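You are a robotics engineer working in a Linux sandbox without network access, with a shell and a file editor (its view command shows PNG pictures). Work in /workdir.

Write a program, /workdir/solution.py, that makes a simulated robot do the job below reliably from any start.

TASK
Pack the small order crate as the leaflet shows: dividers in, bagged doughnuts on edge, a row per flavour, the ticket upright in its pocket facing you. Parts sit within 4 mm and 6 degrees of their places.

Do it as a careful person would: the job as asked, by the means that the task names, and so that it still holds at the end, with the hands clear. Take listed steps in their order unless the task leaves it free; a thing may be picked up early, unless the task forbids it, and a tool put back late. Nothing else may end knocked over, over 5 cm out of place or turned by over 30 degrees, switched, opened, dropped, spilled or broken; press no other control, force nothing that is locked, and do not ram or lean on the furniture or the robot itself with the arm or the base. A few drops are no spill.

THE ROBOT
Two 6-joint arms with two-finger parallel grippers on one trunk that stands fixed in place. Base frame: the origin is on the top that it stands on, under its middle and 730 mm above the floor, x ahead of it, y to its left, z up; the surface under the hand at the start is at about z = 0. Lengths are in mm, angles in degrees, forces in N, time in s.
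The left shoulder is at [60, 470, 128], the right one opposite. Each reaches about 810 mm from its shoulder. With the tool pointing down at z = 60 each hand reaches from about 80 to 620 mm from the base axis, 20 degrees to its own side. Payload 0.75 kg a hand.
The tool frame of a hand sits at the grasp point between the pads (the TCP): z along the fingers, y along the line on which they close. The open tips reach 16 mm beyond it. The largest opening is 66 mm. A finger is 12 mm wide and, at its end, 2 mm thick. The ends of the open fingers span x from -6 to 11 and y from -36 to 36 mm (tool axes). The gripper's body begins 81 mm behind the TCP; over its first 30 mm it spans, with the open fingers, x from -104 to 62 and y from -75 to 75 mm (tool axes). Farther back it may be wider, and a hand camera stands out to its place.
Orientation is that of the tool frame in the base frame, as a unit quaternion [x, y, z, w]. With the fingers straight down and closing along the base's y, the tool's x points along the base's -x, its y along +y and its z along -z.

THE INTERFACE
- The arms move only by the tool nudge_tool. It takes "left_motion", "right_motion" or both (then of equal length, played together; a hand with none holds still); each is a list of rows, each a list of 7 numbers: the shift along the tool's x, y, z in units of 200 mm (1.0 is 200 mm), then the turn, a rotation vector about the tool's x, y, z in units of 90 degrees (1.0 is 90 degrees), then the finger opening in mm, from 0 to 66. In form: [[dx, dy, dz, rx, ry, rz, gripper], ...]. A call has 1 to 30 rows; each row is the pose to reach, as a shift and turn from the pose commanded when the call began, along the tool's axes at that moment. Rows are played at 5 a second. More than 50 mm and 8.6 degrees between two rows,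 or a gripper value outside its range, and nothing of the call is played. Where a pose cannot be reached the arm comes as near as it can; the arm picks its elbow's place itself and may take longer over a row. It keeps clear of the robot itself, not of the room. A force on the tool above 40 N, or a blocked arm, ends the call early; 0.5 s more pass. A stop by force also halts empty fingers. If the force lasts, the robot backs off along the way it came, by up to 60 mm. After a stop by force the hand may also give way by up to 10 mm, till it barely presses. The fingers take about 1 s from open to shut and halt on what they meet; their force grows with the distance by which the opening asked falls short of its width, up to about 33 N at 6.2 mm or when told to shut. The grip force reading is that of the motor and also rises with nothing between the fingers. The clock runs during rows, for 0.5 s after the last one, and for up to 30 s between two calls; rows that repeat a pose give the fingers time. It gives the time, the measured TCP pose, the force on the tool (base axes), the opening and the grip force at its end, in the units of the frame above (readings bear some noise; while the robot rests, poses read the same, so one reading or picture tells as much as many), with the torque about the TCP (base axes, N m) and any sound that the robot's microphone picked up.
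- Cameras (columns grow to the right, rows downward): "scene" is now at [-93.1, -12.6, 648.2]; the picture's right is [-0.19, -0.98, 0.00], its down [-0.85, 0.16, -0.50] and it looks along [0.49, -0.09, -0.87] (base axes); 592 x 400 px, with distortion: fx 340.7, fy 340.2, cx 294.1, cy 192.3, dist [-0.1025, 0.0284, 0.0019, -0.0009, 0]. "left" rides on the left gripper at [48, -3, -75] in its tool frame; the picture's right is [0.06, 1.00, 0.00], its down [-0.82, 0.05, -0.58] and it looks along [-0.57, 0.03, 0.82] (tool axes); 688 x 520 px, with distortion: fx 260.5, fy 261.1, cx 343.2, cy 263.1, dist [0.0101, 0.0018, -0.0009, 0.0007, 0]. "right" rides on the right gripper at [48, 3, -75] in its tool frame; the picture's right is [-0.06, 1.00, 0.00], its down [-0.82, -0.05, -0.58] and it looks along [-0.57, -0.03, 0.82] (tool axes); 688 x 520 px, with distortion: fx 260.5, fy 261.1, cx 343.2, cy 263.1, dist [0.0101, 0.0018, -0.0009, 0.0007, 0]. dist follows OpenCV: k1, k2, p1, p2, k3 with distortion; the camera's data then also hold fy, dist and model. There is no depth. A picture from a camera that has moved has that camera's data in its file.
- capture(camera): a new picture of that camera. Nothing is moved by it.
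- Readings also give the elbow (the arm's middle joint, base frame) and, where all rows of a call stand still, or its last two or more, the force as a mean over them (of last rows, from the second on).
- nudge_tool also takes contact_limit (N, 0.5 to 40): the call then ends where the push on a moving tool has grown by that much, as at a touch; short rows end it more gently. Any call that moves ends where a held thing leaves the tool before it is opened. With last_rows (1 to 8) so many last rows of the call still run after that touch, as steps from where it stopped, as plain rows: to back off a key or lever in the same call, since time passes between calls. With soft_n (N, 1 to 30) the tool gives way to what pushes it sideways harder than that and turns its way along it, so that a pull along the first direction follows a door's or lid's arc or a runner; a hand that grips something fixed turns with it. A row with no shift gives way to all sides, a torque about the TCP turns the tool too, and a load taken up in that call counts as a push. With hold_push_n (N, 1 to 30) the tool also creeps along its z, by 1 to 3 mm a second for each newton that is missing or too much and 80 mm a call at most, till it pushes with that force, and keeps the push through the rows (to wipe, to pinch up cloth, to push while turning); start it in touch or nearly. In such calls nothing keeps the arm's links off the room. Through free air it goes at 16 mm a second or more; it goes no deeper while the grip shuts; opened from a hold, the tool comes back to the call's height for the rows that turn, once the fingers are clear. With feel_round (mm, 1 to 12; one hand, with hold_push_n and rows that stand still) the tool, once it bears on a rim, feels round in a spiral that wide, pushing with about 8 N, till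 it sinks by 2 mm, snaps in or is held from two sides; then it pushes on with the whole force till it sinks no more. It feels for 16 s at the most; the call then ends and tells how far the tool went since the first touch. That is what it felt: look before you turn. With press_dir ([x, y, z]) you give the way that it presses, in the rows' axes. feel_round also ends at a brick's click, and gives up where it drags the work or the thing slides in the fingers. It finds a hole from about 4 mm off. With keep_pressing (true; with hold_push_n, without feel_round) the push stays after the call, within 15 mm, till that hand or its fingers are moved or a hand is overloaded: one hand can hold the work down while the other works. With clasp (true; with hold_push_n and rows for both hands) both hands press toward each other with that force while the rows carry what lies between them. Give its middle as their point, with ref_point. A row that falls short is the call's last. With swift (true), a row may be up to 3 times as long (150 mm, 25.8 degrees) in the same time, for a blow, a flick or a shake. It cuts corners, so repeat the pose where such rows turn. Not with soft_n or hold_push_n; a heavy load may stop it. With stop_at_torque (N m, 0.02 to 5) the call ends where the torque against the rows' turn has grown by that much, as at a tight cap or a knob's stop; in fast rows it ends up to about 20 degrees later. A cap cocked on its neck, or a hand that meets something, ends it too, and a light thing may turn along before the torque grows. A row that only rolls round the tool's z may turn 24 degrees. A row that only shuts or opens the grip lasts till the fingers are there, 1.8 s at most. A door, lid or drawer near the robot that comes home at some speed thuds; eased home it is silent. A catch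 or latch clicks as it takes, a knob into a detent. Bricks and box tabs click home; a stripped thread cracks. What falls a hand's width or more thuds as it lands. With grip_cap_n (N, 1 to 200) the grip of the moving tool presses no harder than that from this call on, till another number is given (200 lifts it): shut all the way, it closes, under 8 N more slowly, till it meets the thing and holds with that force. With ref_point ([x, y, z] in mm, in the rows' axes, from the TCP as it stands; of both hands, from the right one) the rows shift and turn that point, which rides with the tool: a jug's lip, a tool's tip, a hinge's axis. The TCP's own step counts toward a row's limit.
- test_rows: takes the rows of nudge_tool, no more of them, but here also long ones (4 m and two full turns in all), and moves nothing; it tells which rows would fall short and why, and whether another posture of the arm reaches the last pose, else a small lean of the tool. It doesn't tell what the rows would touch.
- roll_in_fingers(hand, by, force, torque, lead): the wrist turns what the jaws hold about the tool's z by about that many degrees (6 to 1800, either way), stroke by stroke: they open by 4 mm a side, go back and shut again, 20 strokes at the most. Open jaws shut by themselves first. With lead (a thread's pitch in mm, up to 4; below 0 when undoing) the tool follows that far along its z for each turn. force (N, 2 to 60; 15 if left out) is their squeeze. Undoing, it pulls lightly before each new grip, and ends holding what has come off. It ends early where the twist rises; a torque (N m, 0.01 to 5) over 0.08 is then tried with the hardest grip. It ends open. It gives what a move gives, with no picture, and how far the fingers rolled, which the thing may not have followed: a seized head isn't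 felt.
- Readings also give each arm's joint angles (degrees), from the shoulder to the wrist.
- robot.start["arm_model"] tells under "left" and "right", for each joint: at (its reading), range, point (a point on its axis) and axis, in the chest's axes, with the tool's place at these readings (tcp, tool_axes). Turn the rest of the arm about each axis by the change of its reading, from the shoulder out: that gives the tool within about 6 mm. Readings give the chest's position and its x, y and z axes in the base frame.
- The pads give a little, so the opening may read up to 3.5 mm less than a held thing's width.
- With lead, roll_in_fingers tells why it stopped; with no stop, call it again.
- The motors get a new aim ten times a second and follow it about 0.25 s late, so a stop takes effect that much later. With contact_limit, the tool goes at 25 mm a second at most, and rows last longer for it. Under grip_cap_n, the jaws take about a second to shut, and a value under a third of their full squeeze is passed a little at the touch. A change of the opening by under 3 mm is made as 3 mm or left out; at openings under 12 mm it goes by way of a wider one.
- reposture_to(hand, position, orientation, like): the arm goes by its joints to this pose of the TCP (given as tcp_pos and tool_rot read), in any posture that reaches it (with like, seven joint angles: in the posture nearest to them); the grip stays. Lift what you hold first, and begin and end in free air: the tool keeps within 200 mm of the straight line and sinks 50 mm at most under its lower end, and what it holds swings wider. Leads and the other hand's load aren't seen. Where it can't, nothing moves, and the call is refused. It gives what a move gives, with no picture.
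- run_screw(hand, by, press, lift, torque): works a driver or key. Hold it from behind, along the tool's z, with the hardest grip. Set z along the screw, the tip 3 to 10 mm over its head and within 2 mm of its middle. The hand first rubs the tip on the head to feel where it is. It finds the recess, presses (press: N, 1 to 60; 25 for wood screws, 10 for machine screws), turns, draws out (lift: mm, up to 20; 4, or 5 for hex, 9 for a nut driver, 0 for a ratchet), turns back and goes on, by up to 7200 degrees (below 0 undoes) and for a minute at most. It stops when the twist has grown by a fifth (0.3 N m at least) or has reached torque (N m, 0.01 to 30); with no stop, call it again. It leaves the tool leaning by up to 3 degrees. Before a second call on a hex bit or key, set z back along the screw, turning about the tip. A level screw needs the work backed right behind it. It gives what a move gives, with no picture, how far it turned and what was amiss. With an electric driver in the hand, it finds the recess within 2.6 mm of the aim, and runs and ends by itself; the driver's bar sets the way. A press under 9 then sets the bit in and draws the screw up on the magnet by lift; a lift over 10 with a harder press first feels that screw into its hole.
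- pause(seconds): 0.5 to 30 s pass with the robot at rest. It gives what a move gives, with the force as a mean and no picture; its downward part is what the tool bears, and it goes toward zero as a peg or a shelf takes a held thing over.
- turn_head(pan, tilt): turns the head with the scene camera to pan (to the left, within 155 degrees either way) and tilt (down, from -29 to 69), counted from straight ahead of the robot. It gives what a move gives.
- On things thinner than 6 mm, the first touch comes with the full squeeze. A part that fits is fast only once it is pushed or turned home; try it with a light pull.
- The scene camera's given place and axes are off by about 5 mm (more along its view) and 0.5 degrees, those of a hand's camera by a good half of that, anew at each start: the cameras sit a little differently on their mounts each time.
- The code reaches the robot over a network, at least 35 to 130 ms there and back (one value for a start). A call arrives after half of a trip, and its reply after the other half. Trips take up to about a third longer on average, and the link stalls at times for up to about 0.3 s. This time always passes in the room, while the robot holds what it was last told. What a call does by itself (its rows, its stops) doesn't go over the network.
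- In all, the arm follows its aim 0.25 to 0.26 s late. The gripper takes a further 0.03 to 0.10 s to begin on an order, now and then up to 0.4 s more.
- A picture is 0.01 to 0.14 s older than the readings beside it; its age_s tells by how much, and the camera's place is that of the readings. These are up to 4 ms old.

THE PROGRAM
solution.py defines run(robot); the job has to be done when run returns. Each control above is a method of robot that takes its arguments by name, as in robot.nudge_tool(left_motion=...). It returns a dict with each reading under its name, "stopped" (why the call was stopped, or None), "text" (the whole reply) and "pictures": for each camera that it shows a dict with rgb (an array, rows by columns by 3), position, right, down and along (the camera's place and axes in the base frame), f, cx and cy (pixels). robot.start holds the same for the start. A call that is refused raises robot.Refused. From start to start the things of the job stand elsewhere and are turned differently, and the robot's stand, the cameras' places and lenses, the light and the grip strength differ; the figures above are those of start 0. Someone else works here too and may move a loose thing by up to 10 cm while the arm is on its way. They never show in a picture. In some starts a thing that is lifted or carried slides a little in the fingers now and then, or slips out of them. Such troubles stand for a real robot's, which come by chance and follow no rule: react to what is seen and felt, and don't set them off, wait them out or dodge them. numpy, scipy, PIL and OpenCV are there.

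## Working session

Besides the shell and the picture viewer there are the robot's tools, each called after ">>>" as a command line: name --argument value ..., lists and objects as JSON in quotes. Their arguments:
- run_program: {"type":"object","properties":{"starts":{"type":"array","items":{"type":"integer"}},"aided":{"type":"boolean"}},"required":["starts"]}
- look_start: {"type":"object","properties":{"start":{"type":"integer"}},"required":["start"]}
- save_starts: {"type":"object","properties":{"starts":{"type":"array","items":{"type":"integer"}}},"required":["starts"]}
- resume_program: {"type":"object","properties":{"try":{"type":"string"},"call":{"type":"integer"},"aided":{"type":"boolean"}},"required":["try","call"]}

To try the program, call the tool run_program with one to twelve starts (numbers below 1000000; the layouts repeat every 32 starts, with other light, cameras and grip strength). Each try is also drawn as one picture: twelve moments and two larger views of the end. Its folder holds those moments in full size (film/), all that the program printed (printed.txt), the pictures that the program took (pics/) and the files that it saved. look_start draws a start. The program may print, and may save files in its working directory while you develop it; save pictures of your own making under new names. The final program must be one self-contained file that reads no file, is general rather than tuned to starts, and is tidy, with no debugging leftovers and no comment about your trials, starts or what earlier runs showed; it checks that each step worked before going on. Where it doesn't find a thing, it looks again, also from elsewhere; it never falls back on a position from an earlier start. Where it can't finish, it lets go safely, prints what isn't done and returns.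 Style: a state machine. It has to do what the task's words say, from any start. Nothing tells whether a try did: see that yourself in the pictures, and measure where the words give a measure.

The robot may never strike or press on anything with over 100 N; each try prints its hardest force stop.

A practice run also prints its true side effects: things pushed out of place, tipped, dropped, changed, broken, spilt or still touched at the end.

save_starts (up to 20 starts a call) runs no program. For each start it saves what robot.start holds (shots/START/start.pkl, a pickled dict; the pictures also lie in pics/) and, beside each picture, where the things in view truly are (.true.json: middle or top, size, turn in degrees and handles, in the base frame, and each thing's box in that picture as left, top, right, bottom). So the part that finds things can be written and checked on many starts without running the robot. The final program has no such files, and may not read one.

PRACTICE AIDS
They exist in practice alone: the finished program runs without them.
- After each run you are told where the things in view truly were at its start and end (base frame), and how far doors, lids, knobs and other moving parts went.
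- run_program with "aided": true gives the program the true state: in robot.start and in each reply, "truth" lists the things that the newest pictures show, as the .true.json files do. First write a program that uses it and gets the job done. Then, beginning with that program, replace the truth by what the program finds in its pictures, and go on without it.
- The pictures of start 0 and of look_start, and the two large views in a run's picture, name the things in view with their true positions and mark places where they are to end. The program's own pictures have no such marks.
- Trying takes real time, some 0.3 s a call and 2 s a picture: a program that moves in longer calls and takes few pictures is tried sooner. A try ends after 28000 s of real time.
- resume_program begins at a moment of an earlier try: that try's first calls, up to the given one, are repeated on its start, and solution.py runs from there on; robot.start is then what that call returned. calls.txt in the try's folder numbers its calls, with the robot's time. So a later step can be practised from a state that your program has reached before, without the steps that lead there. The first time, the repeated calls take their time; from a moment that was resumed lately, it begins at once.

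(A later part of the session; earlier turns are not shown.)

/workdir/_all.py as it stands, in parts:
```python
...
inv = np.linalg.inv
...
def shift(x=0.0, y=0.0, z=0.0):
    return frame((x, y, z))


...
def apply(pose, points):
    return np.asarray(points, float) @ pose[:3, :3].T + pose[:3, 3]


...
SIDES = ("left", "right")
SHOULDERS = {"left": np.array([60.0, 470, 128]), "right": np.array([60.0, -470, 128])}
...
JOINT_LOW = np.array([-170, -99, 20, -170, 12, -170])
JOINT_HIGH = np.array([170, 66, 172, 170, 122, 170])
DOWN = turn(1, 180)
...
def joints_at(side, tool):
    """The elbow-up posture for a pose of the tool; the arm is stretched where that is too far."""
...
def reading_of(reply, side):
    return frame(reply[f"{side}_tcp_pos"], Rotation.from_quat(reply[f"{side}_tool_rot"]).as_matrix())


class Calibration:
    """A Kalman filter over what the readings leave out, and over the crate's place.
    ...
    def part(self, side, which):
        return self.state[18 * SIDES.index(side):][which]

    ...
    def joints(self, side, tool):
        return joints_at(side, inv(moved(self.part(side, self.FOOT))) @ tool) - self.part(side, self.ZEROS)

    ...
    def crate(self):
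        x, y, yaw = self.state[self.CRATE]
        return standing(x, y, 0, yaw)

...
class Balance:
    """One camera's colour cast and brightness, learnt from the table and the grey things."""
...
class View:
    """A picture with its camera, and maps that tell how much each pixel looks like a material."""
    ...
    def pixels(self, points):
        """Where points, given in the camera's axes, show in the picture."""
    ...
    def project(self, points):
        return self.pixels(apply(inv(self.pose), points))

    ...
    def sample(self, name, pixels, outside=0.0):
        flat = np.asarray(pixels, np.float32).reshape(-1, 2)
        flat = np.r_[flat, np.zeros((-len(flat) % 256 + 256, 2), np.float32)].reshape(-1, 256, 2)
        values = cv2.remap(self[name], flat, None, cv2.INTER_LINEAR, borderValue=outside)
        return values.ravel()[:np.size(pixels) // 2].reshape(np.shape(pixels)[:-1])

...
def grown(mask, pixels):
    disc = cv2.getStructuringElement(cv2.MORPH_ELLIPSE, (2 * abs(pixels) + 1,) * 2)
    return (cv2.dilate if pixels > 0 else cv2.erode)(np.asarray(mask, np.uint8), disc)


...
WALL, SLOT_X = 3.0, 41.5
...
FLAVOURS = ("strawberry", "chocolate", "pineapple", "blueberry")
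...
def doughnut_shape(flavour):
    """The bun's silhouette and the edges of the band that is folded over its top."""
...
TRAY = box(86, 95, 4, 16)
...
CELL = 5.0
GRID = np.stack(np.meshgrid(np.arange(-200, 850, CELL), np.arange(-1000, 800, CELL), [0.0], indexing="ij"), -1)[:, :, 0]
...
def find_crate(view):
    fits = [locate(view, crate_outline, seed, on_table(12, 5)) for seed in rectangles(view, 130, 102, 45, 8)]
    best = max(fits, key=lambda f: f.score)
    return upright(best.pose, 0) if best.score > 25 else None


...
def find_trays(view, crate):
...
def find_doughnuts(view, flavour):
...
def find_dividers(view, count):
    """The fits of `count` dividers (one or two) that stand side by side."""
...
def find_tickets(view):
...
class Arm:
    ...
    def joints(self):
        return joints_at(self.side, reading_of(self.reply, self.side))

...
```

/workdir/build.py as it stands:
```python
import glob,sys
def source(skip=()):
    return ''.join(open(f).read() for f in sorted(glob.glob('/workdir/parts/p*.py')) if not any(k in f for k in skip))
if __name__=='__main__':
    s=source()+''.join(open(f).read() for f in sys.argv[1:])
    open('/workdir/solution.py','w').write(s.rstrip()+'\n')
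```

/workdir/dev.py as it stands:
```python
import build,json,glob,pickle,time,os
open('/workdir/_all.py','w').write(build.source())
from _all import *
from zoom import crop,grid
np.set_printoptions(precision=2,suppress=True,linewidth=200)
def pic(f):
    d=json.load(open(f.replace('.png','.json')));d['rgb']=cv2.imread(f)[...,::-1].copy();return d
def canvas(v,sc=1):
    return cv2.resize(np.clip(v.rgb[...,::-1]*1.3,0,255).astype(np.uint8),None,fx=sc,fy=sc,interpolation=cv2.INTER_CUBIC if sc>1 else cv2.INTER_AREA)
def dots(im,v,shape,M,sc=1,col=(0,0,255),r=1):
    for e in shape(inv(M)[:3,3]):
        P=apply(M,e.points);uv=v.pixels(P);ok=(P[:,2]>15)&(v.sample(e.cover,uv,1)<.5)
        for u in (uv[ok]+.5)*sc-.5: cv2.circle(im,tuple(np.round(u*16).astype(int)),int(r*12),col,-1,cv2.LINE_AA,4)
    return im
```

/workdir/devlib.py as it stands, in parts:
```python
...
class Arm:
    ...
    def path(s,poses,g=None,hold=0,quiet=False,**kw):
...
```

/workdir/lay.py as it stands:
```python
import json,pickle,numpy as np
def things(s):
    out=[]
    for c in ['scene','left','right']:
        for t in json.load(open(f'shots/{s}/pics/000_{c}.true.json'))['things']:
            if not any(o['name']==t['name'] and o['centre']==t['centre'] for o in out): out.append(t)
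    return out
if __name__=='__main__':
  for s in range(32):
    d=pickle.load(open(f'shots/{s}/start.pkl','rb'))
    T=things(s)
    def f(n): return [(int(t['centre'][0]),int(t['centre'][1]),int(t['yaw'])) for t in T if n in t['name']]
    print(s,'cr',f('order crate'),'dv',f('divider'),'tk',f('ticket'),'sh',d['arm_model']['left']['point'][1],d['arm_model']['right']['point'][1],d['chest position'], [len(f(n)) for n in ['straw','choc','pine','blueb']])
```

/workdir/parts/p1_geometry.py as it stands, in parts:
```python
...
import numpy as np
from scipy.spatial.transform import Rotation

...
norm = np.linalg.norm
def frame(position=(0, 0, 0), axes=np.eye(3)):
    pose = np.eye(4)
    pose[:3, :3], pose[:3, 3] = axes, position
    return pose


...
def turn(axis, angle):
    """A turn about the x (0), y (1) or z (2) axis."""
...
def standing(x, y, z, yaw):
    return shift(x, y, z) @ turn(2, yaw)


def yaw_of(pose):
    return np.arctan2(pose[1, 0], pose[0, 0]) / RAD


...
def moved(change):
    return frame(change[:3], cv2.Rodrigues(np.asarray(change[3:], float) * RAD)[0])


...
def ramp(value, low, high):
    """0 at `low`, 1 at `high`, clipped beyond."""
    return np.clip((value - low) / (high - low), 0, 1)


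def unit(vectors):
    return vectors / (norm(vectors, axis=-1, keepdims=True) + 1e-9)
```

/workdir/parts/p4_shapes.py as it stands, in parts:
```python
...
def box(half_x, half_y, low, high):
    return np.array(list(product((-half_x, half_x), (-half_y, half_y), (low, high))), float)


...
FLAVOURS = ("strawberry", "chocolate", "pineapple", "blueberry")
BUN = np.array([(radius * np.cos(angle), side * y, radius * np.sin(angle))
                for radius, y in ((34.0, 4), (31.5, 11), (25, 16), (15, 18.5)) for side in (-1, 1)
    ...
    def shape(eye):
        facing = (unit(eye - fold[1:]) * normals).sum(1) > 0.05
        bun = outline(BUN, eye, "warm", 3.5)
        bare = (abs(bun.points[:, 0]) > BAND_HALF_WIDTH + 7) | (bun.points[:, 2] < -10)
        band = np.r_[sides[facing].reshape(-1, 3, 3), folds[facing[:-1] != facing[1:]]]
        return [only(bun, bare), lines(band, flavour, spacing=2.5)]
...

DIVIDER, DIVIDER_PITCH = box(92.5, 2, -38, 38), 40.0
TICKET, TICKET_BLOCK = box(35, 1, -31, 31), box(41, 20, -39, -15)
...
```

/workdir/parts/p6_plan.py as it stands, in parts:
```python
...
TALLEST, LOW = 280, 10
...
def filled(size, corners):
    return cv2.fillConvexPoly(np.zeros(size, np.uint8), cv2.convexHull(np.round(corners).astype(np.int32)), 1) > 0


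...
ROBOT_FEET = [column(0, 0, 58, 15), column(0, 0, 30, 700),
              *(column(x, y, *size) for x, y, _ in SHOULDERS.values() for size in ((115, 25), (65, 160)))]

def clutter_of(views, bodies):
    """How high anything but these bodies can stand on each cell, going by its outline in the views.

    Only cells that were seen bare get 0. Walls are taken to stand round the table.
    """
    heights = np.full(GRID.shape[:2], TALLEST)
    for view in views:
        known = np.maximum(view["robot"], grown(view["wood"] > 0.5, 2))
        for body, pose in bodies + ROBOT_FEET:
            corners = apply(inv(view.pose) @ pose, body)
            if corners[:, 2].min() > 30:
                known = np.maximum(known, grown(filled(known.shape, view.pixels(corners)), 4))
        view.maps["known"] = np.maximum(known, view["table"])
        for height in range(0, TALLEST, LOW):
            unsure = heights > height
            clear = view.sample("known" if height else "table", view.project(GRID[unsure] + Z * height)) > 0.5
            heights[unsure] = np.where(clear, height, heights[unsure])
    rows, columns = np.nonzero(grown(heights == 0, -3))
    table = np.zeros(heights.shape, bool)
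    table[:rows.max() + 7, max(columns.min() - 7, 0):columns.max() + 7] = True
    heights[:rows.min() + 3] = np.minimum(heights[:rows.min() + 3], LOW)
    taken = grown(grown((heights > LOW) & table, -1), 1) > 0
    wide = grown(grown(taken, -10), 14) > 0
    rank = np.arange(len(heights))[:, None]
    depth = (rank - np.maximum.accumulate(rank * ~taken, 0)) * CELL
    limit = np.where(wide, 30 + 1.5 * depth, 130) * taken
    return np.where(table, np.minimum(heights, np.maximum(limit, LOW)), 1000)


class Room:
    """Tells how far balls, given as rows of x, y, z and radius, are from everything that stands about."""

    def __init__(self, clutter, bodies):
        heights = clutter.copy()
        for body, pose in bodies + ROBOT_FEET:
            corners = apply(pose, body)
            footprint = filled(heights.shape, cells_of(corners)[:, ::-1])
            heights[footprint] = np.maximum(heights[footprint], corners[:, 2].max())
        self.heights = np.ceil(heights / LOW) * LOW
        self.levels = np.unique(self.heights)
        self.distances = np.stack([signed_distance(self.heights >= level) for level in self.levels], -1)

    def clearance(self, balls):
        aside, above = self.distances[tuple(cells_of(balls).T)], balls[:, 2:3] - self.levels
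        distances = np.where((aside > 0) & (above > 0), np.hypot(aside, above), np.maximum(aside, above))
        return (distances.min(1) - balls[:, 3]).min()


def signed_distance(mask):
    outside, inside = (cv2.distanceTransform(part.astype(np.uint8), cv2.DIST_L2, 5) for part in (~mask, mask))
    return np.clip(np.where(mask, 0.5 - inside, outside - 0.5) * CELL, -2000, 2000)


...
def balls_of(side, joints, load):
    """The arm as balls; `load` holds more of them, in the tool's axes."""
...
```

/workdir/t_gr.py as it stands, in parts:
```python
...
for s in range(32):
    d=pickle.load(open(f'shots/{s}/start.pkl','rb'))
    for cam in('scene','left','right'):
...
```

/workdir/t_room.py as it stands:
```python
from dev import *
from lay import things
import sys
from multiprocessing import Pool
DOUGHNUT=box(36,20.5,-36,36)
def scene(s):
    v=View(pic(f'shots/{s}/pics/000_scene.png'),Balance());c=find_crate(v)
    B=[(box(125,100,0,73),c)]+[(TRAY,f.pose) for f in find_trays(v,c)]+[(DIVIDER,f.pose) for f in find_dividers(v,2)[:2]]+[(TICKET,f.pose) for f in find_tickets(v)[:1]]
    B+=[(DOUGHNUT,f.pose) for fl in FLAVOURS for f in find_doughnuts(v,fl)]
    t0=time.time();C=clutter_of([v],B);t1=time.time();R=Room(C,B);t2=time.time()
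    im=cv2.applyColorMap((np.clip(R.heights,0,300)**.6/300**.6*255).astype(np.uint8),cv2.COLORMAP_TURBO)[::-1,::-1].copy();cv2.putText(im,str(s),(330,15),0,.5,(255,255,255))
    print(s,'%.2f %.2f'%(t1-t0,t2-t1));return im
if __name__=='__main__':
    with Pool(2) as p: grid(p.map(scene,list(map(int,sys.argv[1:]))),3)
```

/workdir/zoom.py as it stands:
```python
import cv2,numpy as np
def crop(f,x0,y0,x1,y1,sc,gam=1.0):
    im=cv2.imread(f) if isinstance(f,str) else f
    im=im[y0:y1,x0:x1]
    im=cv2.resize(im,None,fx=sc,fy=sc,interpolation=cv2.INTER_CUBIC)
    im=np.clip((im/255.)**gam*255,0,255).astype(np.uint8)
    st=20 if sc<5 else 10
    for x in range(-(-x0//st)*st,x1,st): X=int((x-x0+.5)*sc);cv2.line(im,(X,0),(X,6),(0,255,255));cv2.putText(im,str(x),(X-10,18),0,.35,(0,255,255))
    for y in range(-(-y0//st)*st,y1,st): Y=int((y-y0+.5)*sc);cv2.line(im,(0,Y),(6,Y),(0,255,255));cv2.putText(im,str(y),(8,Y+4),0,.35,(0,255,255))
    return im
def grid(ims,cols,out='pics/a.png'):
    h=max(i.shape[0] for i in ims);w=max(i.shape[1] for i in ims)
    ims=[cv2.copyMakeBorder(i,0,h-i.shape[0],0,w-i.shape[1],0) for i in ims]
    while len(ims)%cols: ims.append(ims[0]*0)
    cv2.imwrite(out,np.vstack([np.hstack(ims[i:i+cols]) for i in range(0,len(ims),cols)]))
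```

View /workdir/pics/a.png

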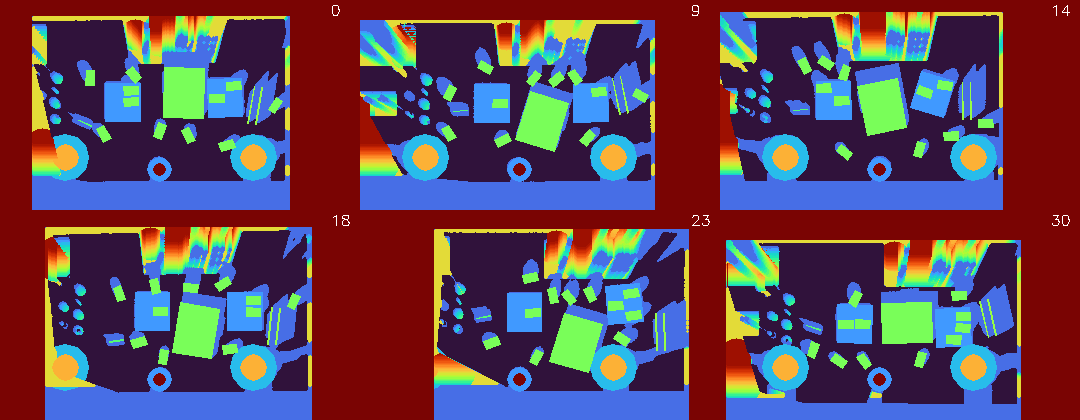

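```bash
cd /workdir && python - <<'E'
s=open('parts/p6_plan.py').read()
a=s.index('def clutter_of');b=s.index('class Room')
s=s[:a]+'''def clutter_of(views, bodies):
    """How high anything but these bodies can stand on each cell, going by its outline in the views.

    Only cells that were seen bare get 0. Wide things are taken to lean back, as leaflets do, and
    walls to stand just beyond the table, except behind the robot.
    """
    heights = np.full(GRID.shape[:2], TALLEST)
    for view in views:
        known = np.maximum(grown(grown(view["robot"], -9), 9), view["table"] > 0.5)
        for body, pose in bodies + ROBOT_FEET:
            corners = apply(inv(view.pose) @ pose, body)
            if corners[:, 2].min() > 30:
                known = np.maximum(known, grown(filled(known.shape, view.pixels(corners)), 5))
        view.maps["known"] = grown(known, -2).astype(np.float32)
        for height in range(0, TALLEST, LOW):
            unsure = heights > height
            clear = view.sample("known" if height else "table", view.project(GRID[unsure] + Z * height)) > 0.5
            heights[unsure] = np.where(clear, height, heights[unsure])
    rows, columns = np.nonzero(grown(grown(heights == 0, -3), 3))
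    table, room = np.zeros((2, *heights.shape), bool)
    table[rows.min() + 3:rows.max() - 2, columns.min() + 3:columns.max() - 2] = True
    room[:rows.max() + 5, max(columns.min() - 4, 0):columns.max() + 5] = True
    taken = grown(grown((heights > LOW) & table, -1), 1) > 0
    rank = np.arange(len(heights))[:, None]
    depth = (rank - np.maximum.accumulate(rank * ~taken, 0)) * CELL
    limit = np.where(grown(grown(taken, -10), 14), 30 + 1.5 * depth, 130) * taken
    return np.where(room, np.minimum(heights, np.maximum(limit, LOW)), 1000)


'''+s[b:]
s=s.replace("return np.clip(np.where(mask, 0.5 - inside, outside - 0.5) * CELL, -2000, 2000)","return np.clip(np.where(mask, 0.5 - inside, outside - 0.5), -400, 400) * CELL")
open('parts/p6_plan.py','w').write(s)
s=open('parts/p4_shapes.py').read()
s=s.replace("DIVIDER, DIVIDER_PITCH = box(92.5, 2, -38, 38), 40.0","DIVIDER, DIVIDER_HOLDER, DIVIDER_PITCH = box(92.5, 2, -38, 38), box(60, 38, -46, -20), 40.0")
s=s.replace("BUN = np.array(","DOUGHNUT = box(36, 20.5, -36, 36)\nBUN = np.array(")
open('parts/p4_shapes.py','w').write(s)
s=open('t_room.py').read()
s=s.replace("    B+=[(DOUGHNUT","    B+=[(TICKET_BLOCK,p) for b,p in B if b is TICKET]+[(DIVIDER_HOLDER,p@shift(y=20)) for b,p in B if b is DIVIDER][:1]\n    B+=[(DOUGHNUT")
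open('t_room.py','w').write(s)
E
export OMP_NUM_THREADS=1 OPENBLAS_NUM_THREADS=1; python t_room.py 0 9 14 18 23 30 >/dev/null
```

```text
(no output)
```

View /workdir/pics/a.png

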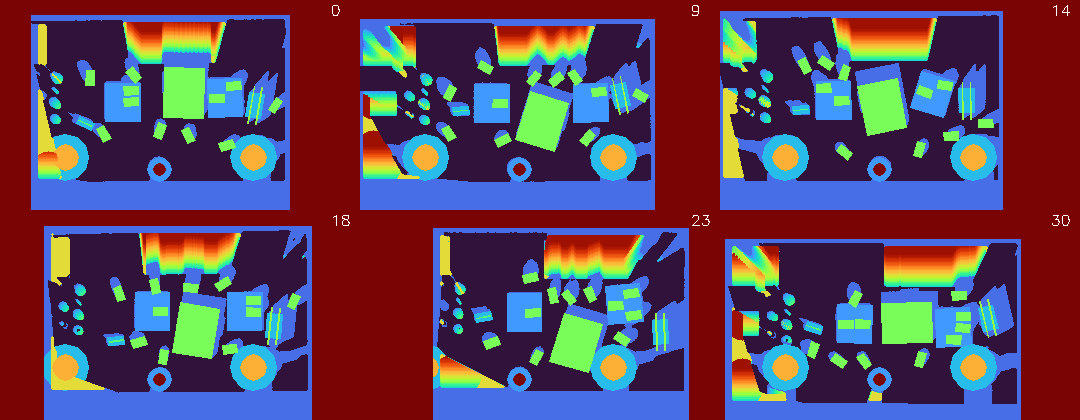

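```bash
cd /workdir && cat >> parts/p6_plan.py <<'E'
# ---------------------------------------------------------------------------- the job's parts and their places

PINCH = np.array([5.0, 0, 13])      # where the pads press, in the tool's axes
SAME, HALF_TURN = np.eye(4), turn(2, 180)
CARRYING_HEIGHT = 103.0             # of a carried part's foot
NO_LOAD = np.zeros((0, 4))

# A hold is a pose of the tool in a part's axes; a `square` one has the pads flat on the part's faces.
Hold = namedtuple("Hold", "tool square cost")
Kind = namedtuple("Kind", "name body shape holds turns width opening force")
Place = namedtuple("Place", "name kind pose mouth")


def holds_at(pinch, leans, tilts=(0,), turns=(SAME, HALF_TURN), spins=(SAME,)):
    return [Hold(side @ shift(*pinch) @ spin @ turn(0, tilt) @ turn(1, -lean) @ DOWN @ frame(-PINCH), tilt == 0,
                 (lean / 35) ** 2 * (1 if lean > 0 else 2) + (tilt / 15) ** 2)
            for side, spin, tilt, lean in product(turns, spins, tilts, leans)]


DOUGHNUT_HOLDS = holds_at((0, 0, 18), (0, 10, 20, 30, -12, -24), (0, -10, 10, -20, 20))
KINDS = {kind.name: kind for kind in (
    Kind("crate", box(125, 100, 0, 73), crate_shape, holds_at((0, -95, 45), (0,), turns=(SAME,), spins=(SAME, HALF_TURN)),
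         (SAME,), 3, 22, 200),
    Kind("divider", DIVIDER, divider_shape, holds_at((-42, 0, 24), (0, 10, 20, 30)), (SAME, HALF_TURN), 4, 22, 200),
    Kind("ticket", TICKET, ticket_shape, holds_at((-8, 0, 19), range(0, 60, 5)), (SAME,), 2, 22, 200),
    *(Kind(name, DOUGHNUT, doughnut_shape(name), DOUGHNUT_HOLDS, (SAME, HALF_TURN), 41, 56, 4) for name in FLAVOURS))}

# The leaflet's steps in order, each with its places in the crate's axes.
STEPS = [[Place(f"the {name} divider", KINDS["divider"], standing(x, 0, 41.3, 90), 69)
          for name, x in (("left", -SLOT_X), ("right", SLOT_X))],
         *([Place(f"the {name} {flavour} doughnut", KINDS[flavour], standing(x, y, 39.3, 0), 79)
            for name, y in (("near", -57), ("middle", 0), ("far", 57))] for flavour, x in zip(FLAVOURS, (-83, 0, 83))),
         [Place("the ticket", KINDS["ticket"], standing(0, 98.6, 79, 0), 73)]]


class Part:
    """A loose thing on the table, with the holds that have failed on it."""

    def __init__(self, kind, pose):
        self.kind, self.pose, self.failed = kind, pose, []


def load_of(kind, tool):
    """A part as balls in the tool's axes, where `tool` is the tool's pose in the part's."""
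    low, high = kind.body.min(0), kind.body.max(0)
    radius = (high[2] - low[2]) / 2
    spans = [np.linspace(-half, half, int(half / radius) + 1 + (half > 0)) for half in np.maximum(high[:2] - 0.9 * radius, 0)]
    centres = apply(inv(tool), list(product(*spans, [low[2] + radius])))
    return np.c_[centres, np.full(len(centres), radius)]


def rise_of(kind, pose):
    """How far a part must go up to be carried over the others."""
    return CARRYING_HEIGHT - pose[2, 3] - kind.body[:, 2].min()


# ---------------------------------------------------------------------------- planning

# `goal` is where the part is put; without a `place`, that is a stop on the table.
Plan = namedtuple("Plan", "cost side part hold goal place")
NO_PLAN = Plan(np.inf, None, None, None, None, None)
RELAY_COST, HOPELESS = 3.0, 40.0


def cheapest(plans):
    return min(plans, key=lambda plan: plan.cost, default=NO_PLAN)


class Planner:
    """Weighs the ways to move a part by how near they come to things and to the joints' ends."""

    def __init__(self, calibration, room):
        self.calibration, self.room = calibration, room

    def strain(self, side, joints, load=NO_LOAD):
        slack = np.minimum(joints - JOINT_LOW, JOINT_HIGH - joints)
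        if slack.min() < 0:
            return np.inf
        clearance = self.room.clearance(balls_of(side, joints + self.calibration.part(side, Calibration.ZEROS), load))
        return 2 * (ramp(slack, 14, 0) ** 2).sum() + (max(15 - clearance, 0) / 7) ** 2

    def strain_at(self, side, tool, load=NO_LOAD):
        return self.strain(side, self.calibration.joints(side, tool), load)

    def above(self, side, tool, rise, load=NO_LOAD):
        """The cost and the pose of the tool that much higher, tipped along the arm if that is easier."""
        high, best = shift(z=rise) @ tool, (np.inf, None)
        across = unit(np.cross(high[:3, 3] - SHOULDERS[side], Z))
        for tip in (0, 10, -10, 20, -20, 30):
            if best[0] > (tip / 20) ** 2:
                tipped = high @ moved(np.r_[0, 0, 0, tip * across @ high[:3, :3]])
                best = min(best, ((tip / 20) ** 2 + self.strain_at(side, tipped, load), tipped), key=lambda pair: pair[0])
        return best

    def on_table(self, side, kind, pose, hold):
        """The cost of taking a part up, or putting it down, outside the crate."""
        tool = pose @ hold.tool
        cost = self.strain_at(side, tool)
        return cost if cost > HOPELESS else cost + self.above(side, tool, rise_of(kind, pose), load_of(kind, hold.tool))[0]

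    def in_crate(self, side, kind, pose, hold):
        tool = pose @ hold.tool
        cost = self.strain_at(side, shift(z=rise_of(kind, pose)) @ tool, load_of(kind, hold.tool))
        return cost if cost > HOPELESS else cost + self.strain_at(side, tool)

    def takings(self, part, square):
        """The ways to take a part up, as plans with no goal yet."""
        plans = [Plan(hold.cost + self.on_table(side, part.kind, part.pose, hold)
                      + 4 * sum(side == other and hold is tried for other, tried in part.failed), side, part, hold, None, None)
                 for side, hold in product(SIDES, part.kind.holds) if hold.square or not square]
        return [plan for plan in plans if plan.cost < HOPELESS]

    def packing(self, takings, place, crate):
        """The best of these takings carried on into a place."""
        goals = [crate @ place.pose @ side for side in place.kind.turns]
        return cheapest(plan._replace(cost=plan.cost + self.in_crate(plan.side, place.kind, goal, plan.hold), goal=goal, place=place)
                        for plan in takings for goal in goals)

    def setting_down(self, plan, pose):
        return cheapest(plan._replace(cost=plan.cost + self.on_table(plan.side, plan.part.kind, goal, plan.hold), goal=goal)
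                        for goal in (pose @ side for side in plan.part.kind.turns))

    def relay(self, part, place, crate):
        """The best way to put a part where an arm can take it on to its place."""
        firsts = [cheapest(plan for plan in self.takings(part, False) if plan.side == side) for side in SIDES]
        space = signed_distance(self.room.heights > 0)[::6, ::6].ravel()
        spots, plans = GRID[::6, ::6].reshape(-1, 3), []
        for first, second in product([plan for plan in firsts if plan.side], SIDES):
            stretch = sum(((norm((spots - SHOULDERS[side])[:, :2], axis=1) - 380) / 150) ** 4 for side in (first.side, second))
            rank = np.where(space > 50, stretch + 3 * ramp(space, 90, 50), np.inf)
            for k, yaw in product(np.argsort(rank)[:4], (0, 45, 90, 135)):
                stop = Part(part.kind, standing(*spots[k, :2], 36, yaw))
                plan = self.setting_down(first, stop.pose) if rank[k] < np.inf else NO_PLAN
                if plan.cost < cheapest(plans).cost:
                    onward = self.packing([way for way in self.takings(stop, True) if way.side == second], place, crate)
                    plans.append(plan._replace(cost=plan.cost + onward.cost + ramp(space[k], 90, 50)))
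        return cheapest(plans)

    def next_move(self, parts, places, crate):
        """The easiest move of the best pairing of parts and places."""
        takings = [self.takings(part, True) for part in parts]
        plans = [[self.packing(ways, place, crate) for place in places] for ways in takings]
        costs = np.array([[min(plan.cost, HOPELESS, 2 * RELAY_COST + cheapest(ways).cost) for plan in row]
                          for ways, row in zip(takings, plans)])
        i, j = min(zip(*linear_sum_assignment(costs)), key=lambda pair: plans[pair[0]][pair[1]].cost)
        if plans[i][j].cost > RELAY_COST and places[j].kind.name in FLAVOURS:
            relay = self.relay(parts[i], places[j], crate)
            if relay.cost + RELAY_COST < plans[i][j].cost:
                return relay
        return plans[i][j]

    def route(self, side, start, end, load=NO_LOAD):
        """The postures through which to go from one to another."""
        def detours(joints):
            lifted = self.calibration.joints(side, shift(z=60) @ self.calibration.tool(side, joints))
            tucked = [np.array([joints[0], *middle, joints[5]]) for middle in ((-10, 90, 0, 100), (12, 68, 0, 100))]
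            return [[], [lifted]] + [[posture] for posture in tucked] + [[lifted, tucked[0]]]

        def cost(postures):
            stages = [np.linspace(a, b, int(abs(b - a).max() / 5) + 2)[1:] for a, b in zip([start] + postures, postures)]
            return sum(0.02 + self.strain(side, joints, load) for joints in np.concatenate(stages)[:-1])

        best = (cost([end]), [end])
        for first, last in product(detours(start), detours(end)):
            if best[0] > 1 + 0.004 * abs(end - start).max():
                best = min(best, (cost(first + last[::-1] + [end]), first + last[::-1] + [end]), key=lambda pair: pair[0])
        return best[1]


E
sed -i 's/^from scipy.spatial.transform import Rotation/from scipy.optimize import linear_sum_assignment\nfrom scipy.spatial.transform import Rotation/' parts/p1_geometry.py
cat > t_plan.py <<'E'
from dev import *
from lay import things
import sys
from multiprocessing import Pool
def desc(p):
    if p.side is None: return 'NONE'
    T=p.hold.tool;lean=np.degrees(np.arctan2(T[2,0],-T[2,2]))*-1
    return '%s%d%s%s'%(p.side[0],round(lean),'' if p.hold.square else 't','' if p.place else '>')+('(%.0f)'%p.cost if p.cost>2.5 else '')
def world(s):
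    v=View(pic(f'shots/{s}/pics/000_scene.png'),Balance());c=find_crate(v);T=things(s)
    B=[(KINDS['crate'].body,c)]+[(TRAY,f.pose) for f in find_trays(v,c)]+[(DIVIDER,f.pose) for f in find_dividers(v,2)[:2]]+[(TICKET,f.pose) for f in find_tickets(v)[:1]]
    B+=[(TICKET_BLOCK,p) for b,p in B if b is TICKET]+[(DIVIDER_HOLDER,p@shift(y=20)) for b,p in B if b is DIVIDER][:1]
    B+=[(DOUGHNUT,f.pose) for fl in FLAVOURS for f in find_doughnuts(v,fl)]
    C=clutter_of([v],B);C[:,260:]=np.minimum(C[:,260:],np.where(GRID[:,260:,0]<200,10,np.where(GRID[:,260:,0]<400,30,130)))
    return C,[(b,p) for b,p in B if b is TRAY or b is TICKET_BLOCK or b is DIVIDER_HOLDER],T
def one(s):
    C,B,T=W[s];P=[];t0=time.time()
    for t in T:
        n=t['name'];k=[k for k in KINDS if k+' doughnut' in n or n.endswith(k)]
        if k and k[0]=='crate': crate=standing(*t['centre'][:2],0,t['yaw'])@shift(y=-3.5)
        elif k: P.append(Part(KINDS[k[0]],standing(*t['centre'],t['yaw']+90*(k[0]=='divider'))))
    o='%2d'%s
    if abs(yaw_of(crate)+90)>20: crate=standing(260,np.mean([p[1,3] for b,p in B if b is TRAY]) if sum(b is TRAY for b,p in B)==2 else -50,0,-90);o+='*'
    cal=Calibration({});done=[]
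    for step in STEPS:
        step=list(step);o+=' |'
        for _ in range(7):
            if not step: break
            pl=Planner(cal,Room(C,B+[(p.kind.body,p.pose) for p in P]+[(box(125,100,0,80),crate)]))
            plan=pl.next_move([p for p in P if p.kind is step[0].kind],step,crate);o+=' '+desc(plan)
            if plan.side is None: break
            if plan.cost>5: o+='@%d,%d'%(*plan.part.pose[:2,3],)
            if plan.place: P.remove(plan.part);step=[q for q in step if q is not plan.place]
            else: plan.part.pose=plan.goal
    return o+' %.0fs'%(time.time()-t0)
if not os.path.exists('world.pkl'):
    with Pool(2) as p: W=p.map(world,range(32))
    pickle.dump([(C,[({8:0}.get(0,[k for k in('TRAY','TICKET_BLOCK','DIVIDER_HOLDER') if np.array_equal(globals()[k],b)][0]),p) for b,p in B],T) for C,B,T in W],open('world.pkl','wb'))
W=[(C,[(globals()[k],p) for k,p in B],T) for C,B,T in pickle.load(open('world.pkl','rb'))]
if __name__=='__main__':
    with Pool(2) as p: print('\n'.join(p.map(one,list(map(int,sys.argv[1:])) or range(32))))
E
export OMP_NUM_THREADS=1 OPENBLAS_NUM_THREADS=1; rm -f world.pkl; time python t_plan.py
```

```text
 0* | r0 r0 | l0 l0 r0 | l10 l-12 r20 | r0 r-12 l30 | l25 1s
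 1* | r0 r0 | l0 l0 r10 | l0 l0 r0 | r0 l20 r-24 | l10 1s
 2 | r0 r0 | l0 l0 l10 | r0 l-12 l20 | r0 r0 l30 | l35 1s
 3* | r0 r0 | r0 l10 l20 | r10 r20 l30 | r0 r0 r0 | l45 1s
 4* | r0 r0 | r0 r0 l10 | r0 r0 r0 | r0 r0 l0> r-12 | l40 2s
 5* | r0 r0 | l0 l0 r-12 | r0 l0 l10 | r0 r0 l30 | l15 1s
 6 | r0 r0 | l0 r0 l10 | r0 r10 l-12 | r0 r10 l0> r0 | l40 2s
 7 | r0 r0 | l0 l0 r20 | r0 l20 l30 | r0 r0 l0> r-12 | l35 1s
 8 | r0 r0 | l0 r0 r10 | r0 r0 l10 | r0 r0 l30 | l25 1s
 9* | r0 r0 | l0 r0 l0 | r0 r10 r0 | r0 r-24 l0> r30 | l30 1s
10* | r0 r0 | l0 l0 r10 | l0 l0 r20 | r0 l20 r10t> r0 | l10 1s
11 | r0 r0 | l0 r0 l10 | r0 l10 l20 | r0 r0 l30 | l30 1s
12 | r0 r0 | l0 l0 r10 | l0 r0 l30 | r0 r0 l20 | l15 1s
13 | r0 r0 | l0 r0 l-12 | r0 r0 l-24(10)@467,111 | r0 r0 l0> r10 | l40 2s
14* | r0 r0 | l0 l0 r10 | l0 l0 r20 | r0 r0 l20 | l10 1s
15 | r0 r0 | r0 l10 r10 | r0 l-12 l20 | r0 r10 l30 | l35 1s
16 | r0 r0 | l0 l0 r10 | l10 l10 r10 | r0 r10 l30 | l25 1s
17* | r0 r0 | l0 l0 l0 | l0 r0 l-12 | r0 l20 r30 | l15 1s
18* | r0 r0 | r0 r0 r-12 | r0 r0 l0> r10 | r0 r0 r30 | r35 1s
19 | r0 r0 | l0 r0 l10 | r0 r0 l-12 | r0 r10 l30 | l35 1s
20* | r0 r0 | l0 l0 r0 | r0 l10 l10 | r0 r10 l30 | l20 1s
21* | r0 r0 | l0 l0 r-12 | l0 l0 r-12 | r0 r0 l20 | l10 1s
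22 | r0 r0 | l0 r0 l10 | r0 r0 l20 | r0 r0 l0> r0 | l30 1s
23* | r0 r0 | r0 r0 r0t> r0 | r0 r0 r20 | r0 r0 r-12 | r40 2s
24* | r0 r0 | l0 l0 r-12 | l0 l0 r0 | r0 l20 r0 | l10 1s
25 | r0 r0 | l0 l0 r0 | r0 l10 l-12 | r0 r0 l30 | l30 1s
26 | r0 r0 | l0 r0 l10 | r10 l20 l20 | r0 r30 l0> r0 | l35 2s
27* | r0 r0 | l0 l0 r0 | l10 l-12 r-12 | r0 r0 r20 | l20 1s
28 | r0 r0 | r0 r0 r-12 | r0 l0> r0 l0> r0 | r0 r0 r30 | r20 2s
29 | r0 r0 | l0 r0 l-12 | r0 r0 l-12 | r0 r0 l30 | l35 1s
30 | r0 r0 | r0 l10 l10 | r0 l30 l30 | r0 r0 r30 | l40 1s
31* | r0 r0 | l0 l0 r0 | r0 l10 l-12 | r0 r0 r0 | l25 1s
real	2m4.093s
user	3m59.447s
sys	0m0.522s
```

```bash
cd /workdir
python - <<'E'
from dev import *
S=set()
for s in range(32):
    d=pickle.load(open(f'shots/{s}/start.pkl','rb'))
    S.add(str([np.round(np.array(d[c+'_tcp_pos'])/10).astype(int).tolist()+np.round(joints_at(c,reading_of(d,c))/5).astype(int).tolist() for c in SIDES]).replace(' ',''))
print('\n'.join(sorted(S)));print(d['pictures'].keys(),d['pictures']['left'].keys(),d['pictures']['left']['right'])
E
```

```text
[[29,1,22,-13,7,7,0,22,-13],[37,-35,29,4,-1,17,0,20,4]]
[[29,1,22,-13,8,6,0,22,-13],[34,-45,26,1,-3,20,0,19,1]]
[[29,2,22,-13,7,8,0,21,-13],[30,-29,34,7,-1,15,0,22,7]]
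[[29,2,22,-13,7,8,0,21,-13],[31,-28,29,7,-2,17,0,20,7]]
[[29,2,22,-13,7,8,0,21,-13],[34,-35,30,5,-2,17,0,21,5]]
[[29,2,22,-13,7,8,0,21,-13],[37,-34,22,5,-1,19,0,18,5]]
[[32,14,22,-10,2,15,0,19,-10],[40,-47,22,0,-1,19,0,18,0]]
[[34,11,22,-10,4,13,0,19,-10],[40,-47,22,0,-1,19,0,18,0]]
[[34,9,22,-11,5,12,0,20,-11],[40,-47,22,0,-1,19,0,18,0]]
[[35,3,22,-11,10,3,0,24,-11],[27,-22,30,10,-1,16,0,21,10]]
[[35,4,22,-11,8,6,0,22,-11],[28,-22,32,10,0,15,0,22,10]]
[[35,4,22,-11,9,5,0,23,-11],[36,-29,28,6,0,16,0,20,6]]
[[35,5,22,-11,7,7,0,22,-11],[31,-28,29,7,-1,17,0,20,7]]
[[35,5,22,-11,8,7,0,22,-11],[43,-38,25,3,1,16,0,19,3]]
[[35,6,22,-11,7,9,0,21,-11],[34,-24,22,8,0,18,0,18,8]]
[[35,7,22,-11,6,10,0,21,-11],[35,-23,25,8,1,16,0,19,8]]
[[35,7,22,-11,6,9,0,21,-11],[34,-25,25,8,0,17,0,19,8]]
[[36,21,22,-8,2,16,0,18,-8],[32,-15,22,10,2,15,0,19,10]]
[[40,47,20,0,-1,20,0,17,0],[26,-37,34,5,-4,18,0,22,5]]
[[40,47,20,0,-1,20,0,17,0],[28,-35,34,6,-3,17,0,22,6]]
[[40,47,20,0,-1,20,0,17,0],[30,-37,31,4,-3,18,0,21,4]]
[[40,47,20,0,-1,20,0,17,0],[31,-41,33,3,-3,17,0,22,3]]
[[40,47,20,0,-1,20,0,17,0],[32,-36,34,5,-2,16,0,22,5]]
[[40,47,20,0,-1,20,0,17,0],[40,-47,20,0,-1,20,0,17,0]]
[[40,47,21,0,-1,20,0,17,0],[40,-47,20,0,-1,20,0,17,0]]
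[[40,47,24,0,-1,18,0,18,0],[28,-35,25,6,-4,21,0,19,6]]
[[40,47,25,0,-1,18,0,19,0],[36,-46,25,0,-2,20,0,19,0]]
[[40,47,26,0,-1,18,0,19,0],[29,-44,27,1,-5,21,0,20,1]]
[[40,47,26,0,-1,18,0,19,0],[39,-44,26,1,-1,18,0,19,1]]
[[40,47,28,0,-1,17,0,20,0],[27,-35,28,6,-4,20,0,20,6]]
dict_keys(['scene', 'right', 'left']) dict_keys(['position', 'right', 'down', 'along', 'f', 'cx', 'cy', 'fy', 'dist', 'model', 'age_s', 'rgb']) [-0.06  1.    0.01]
```

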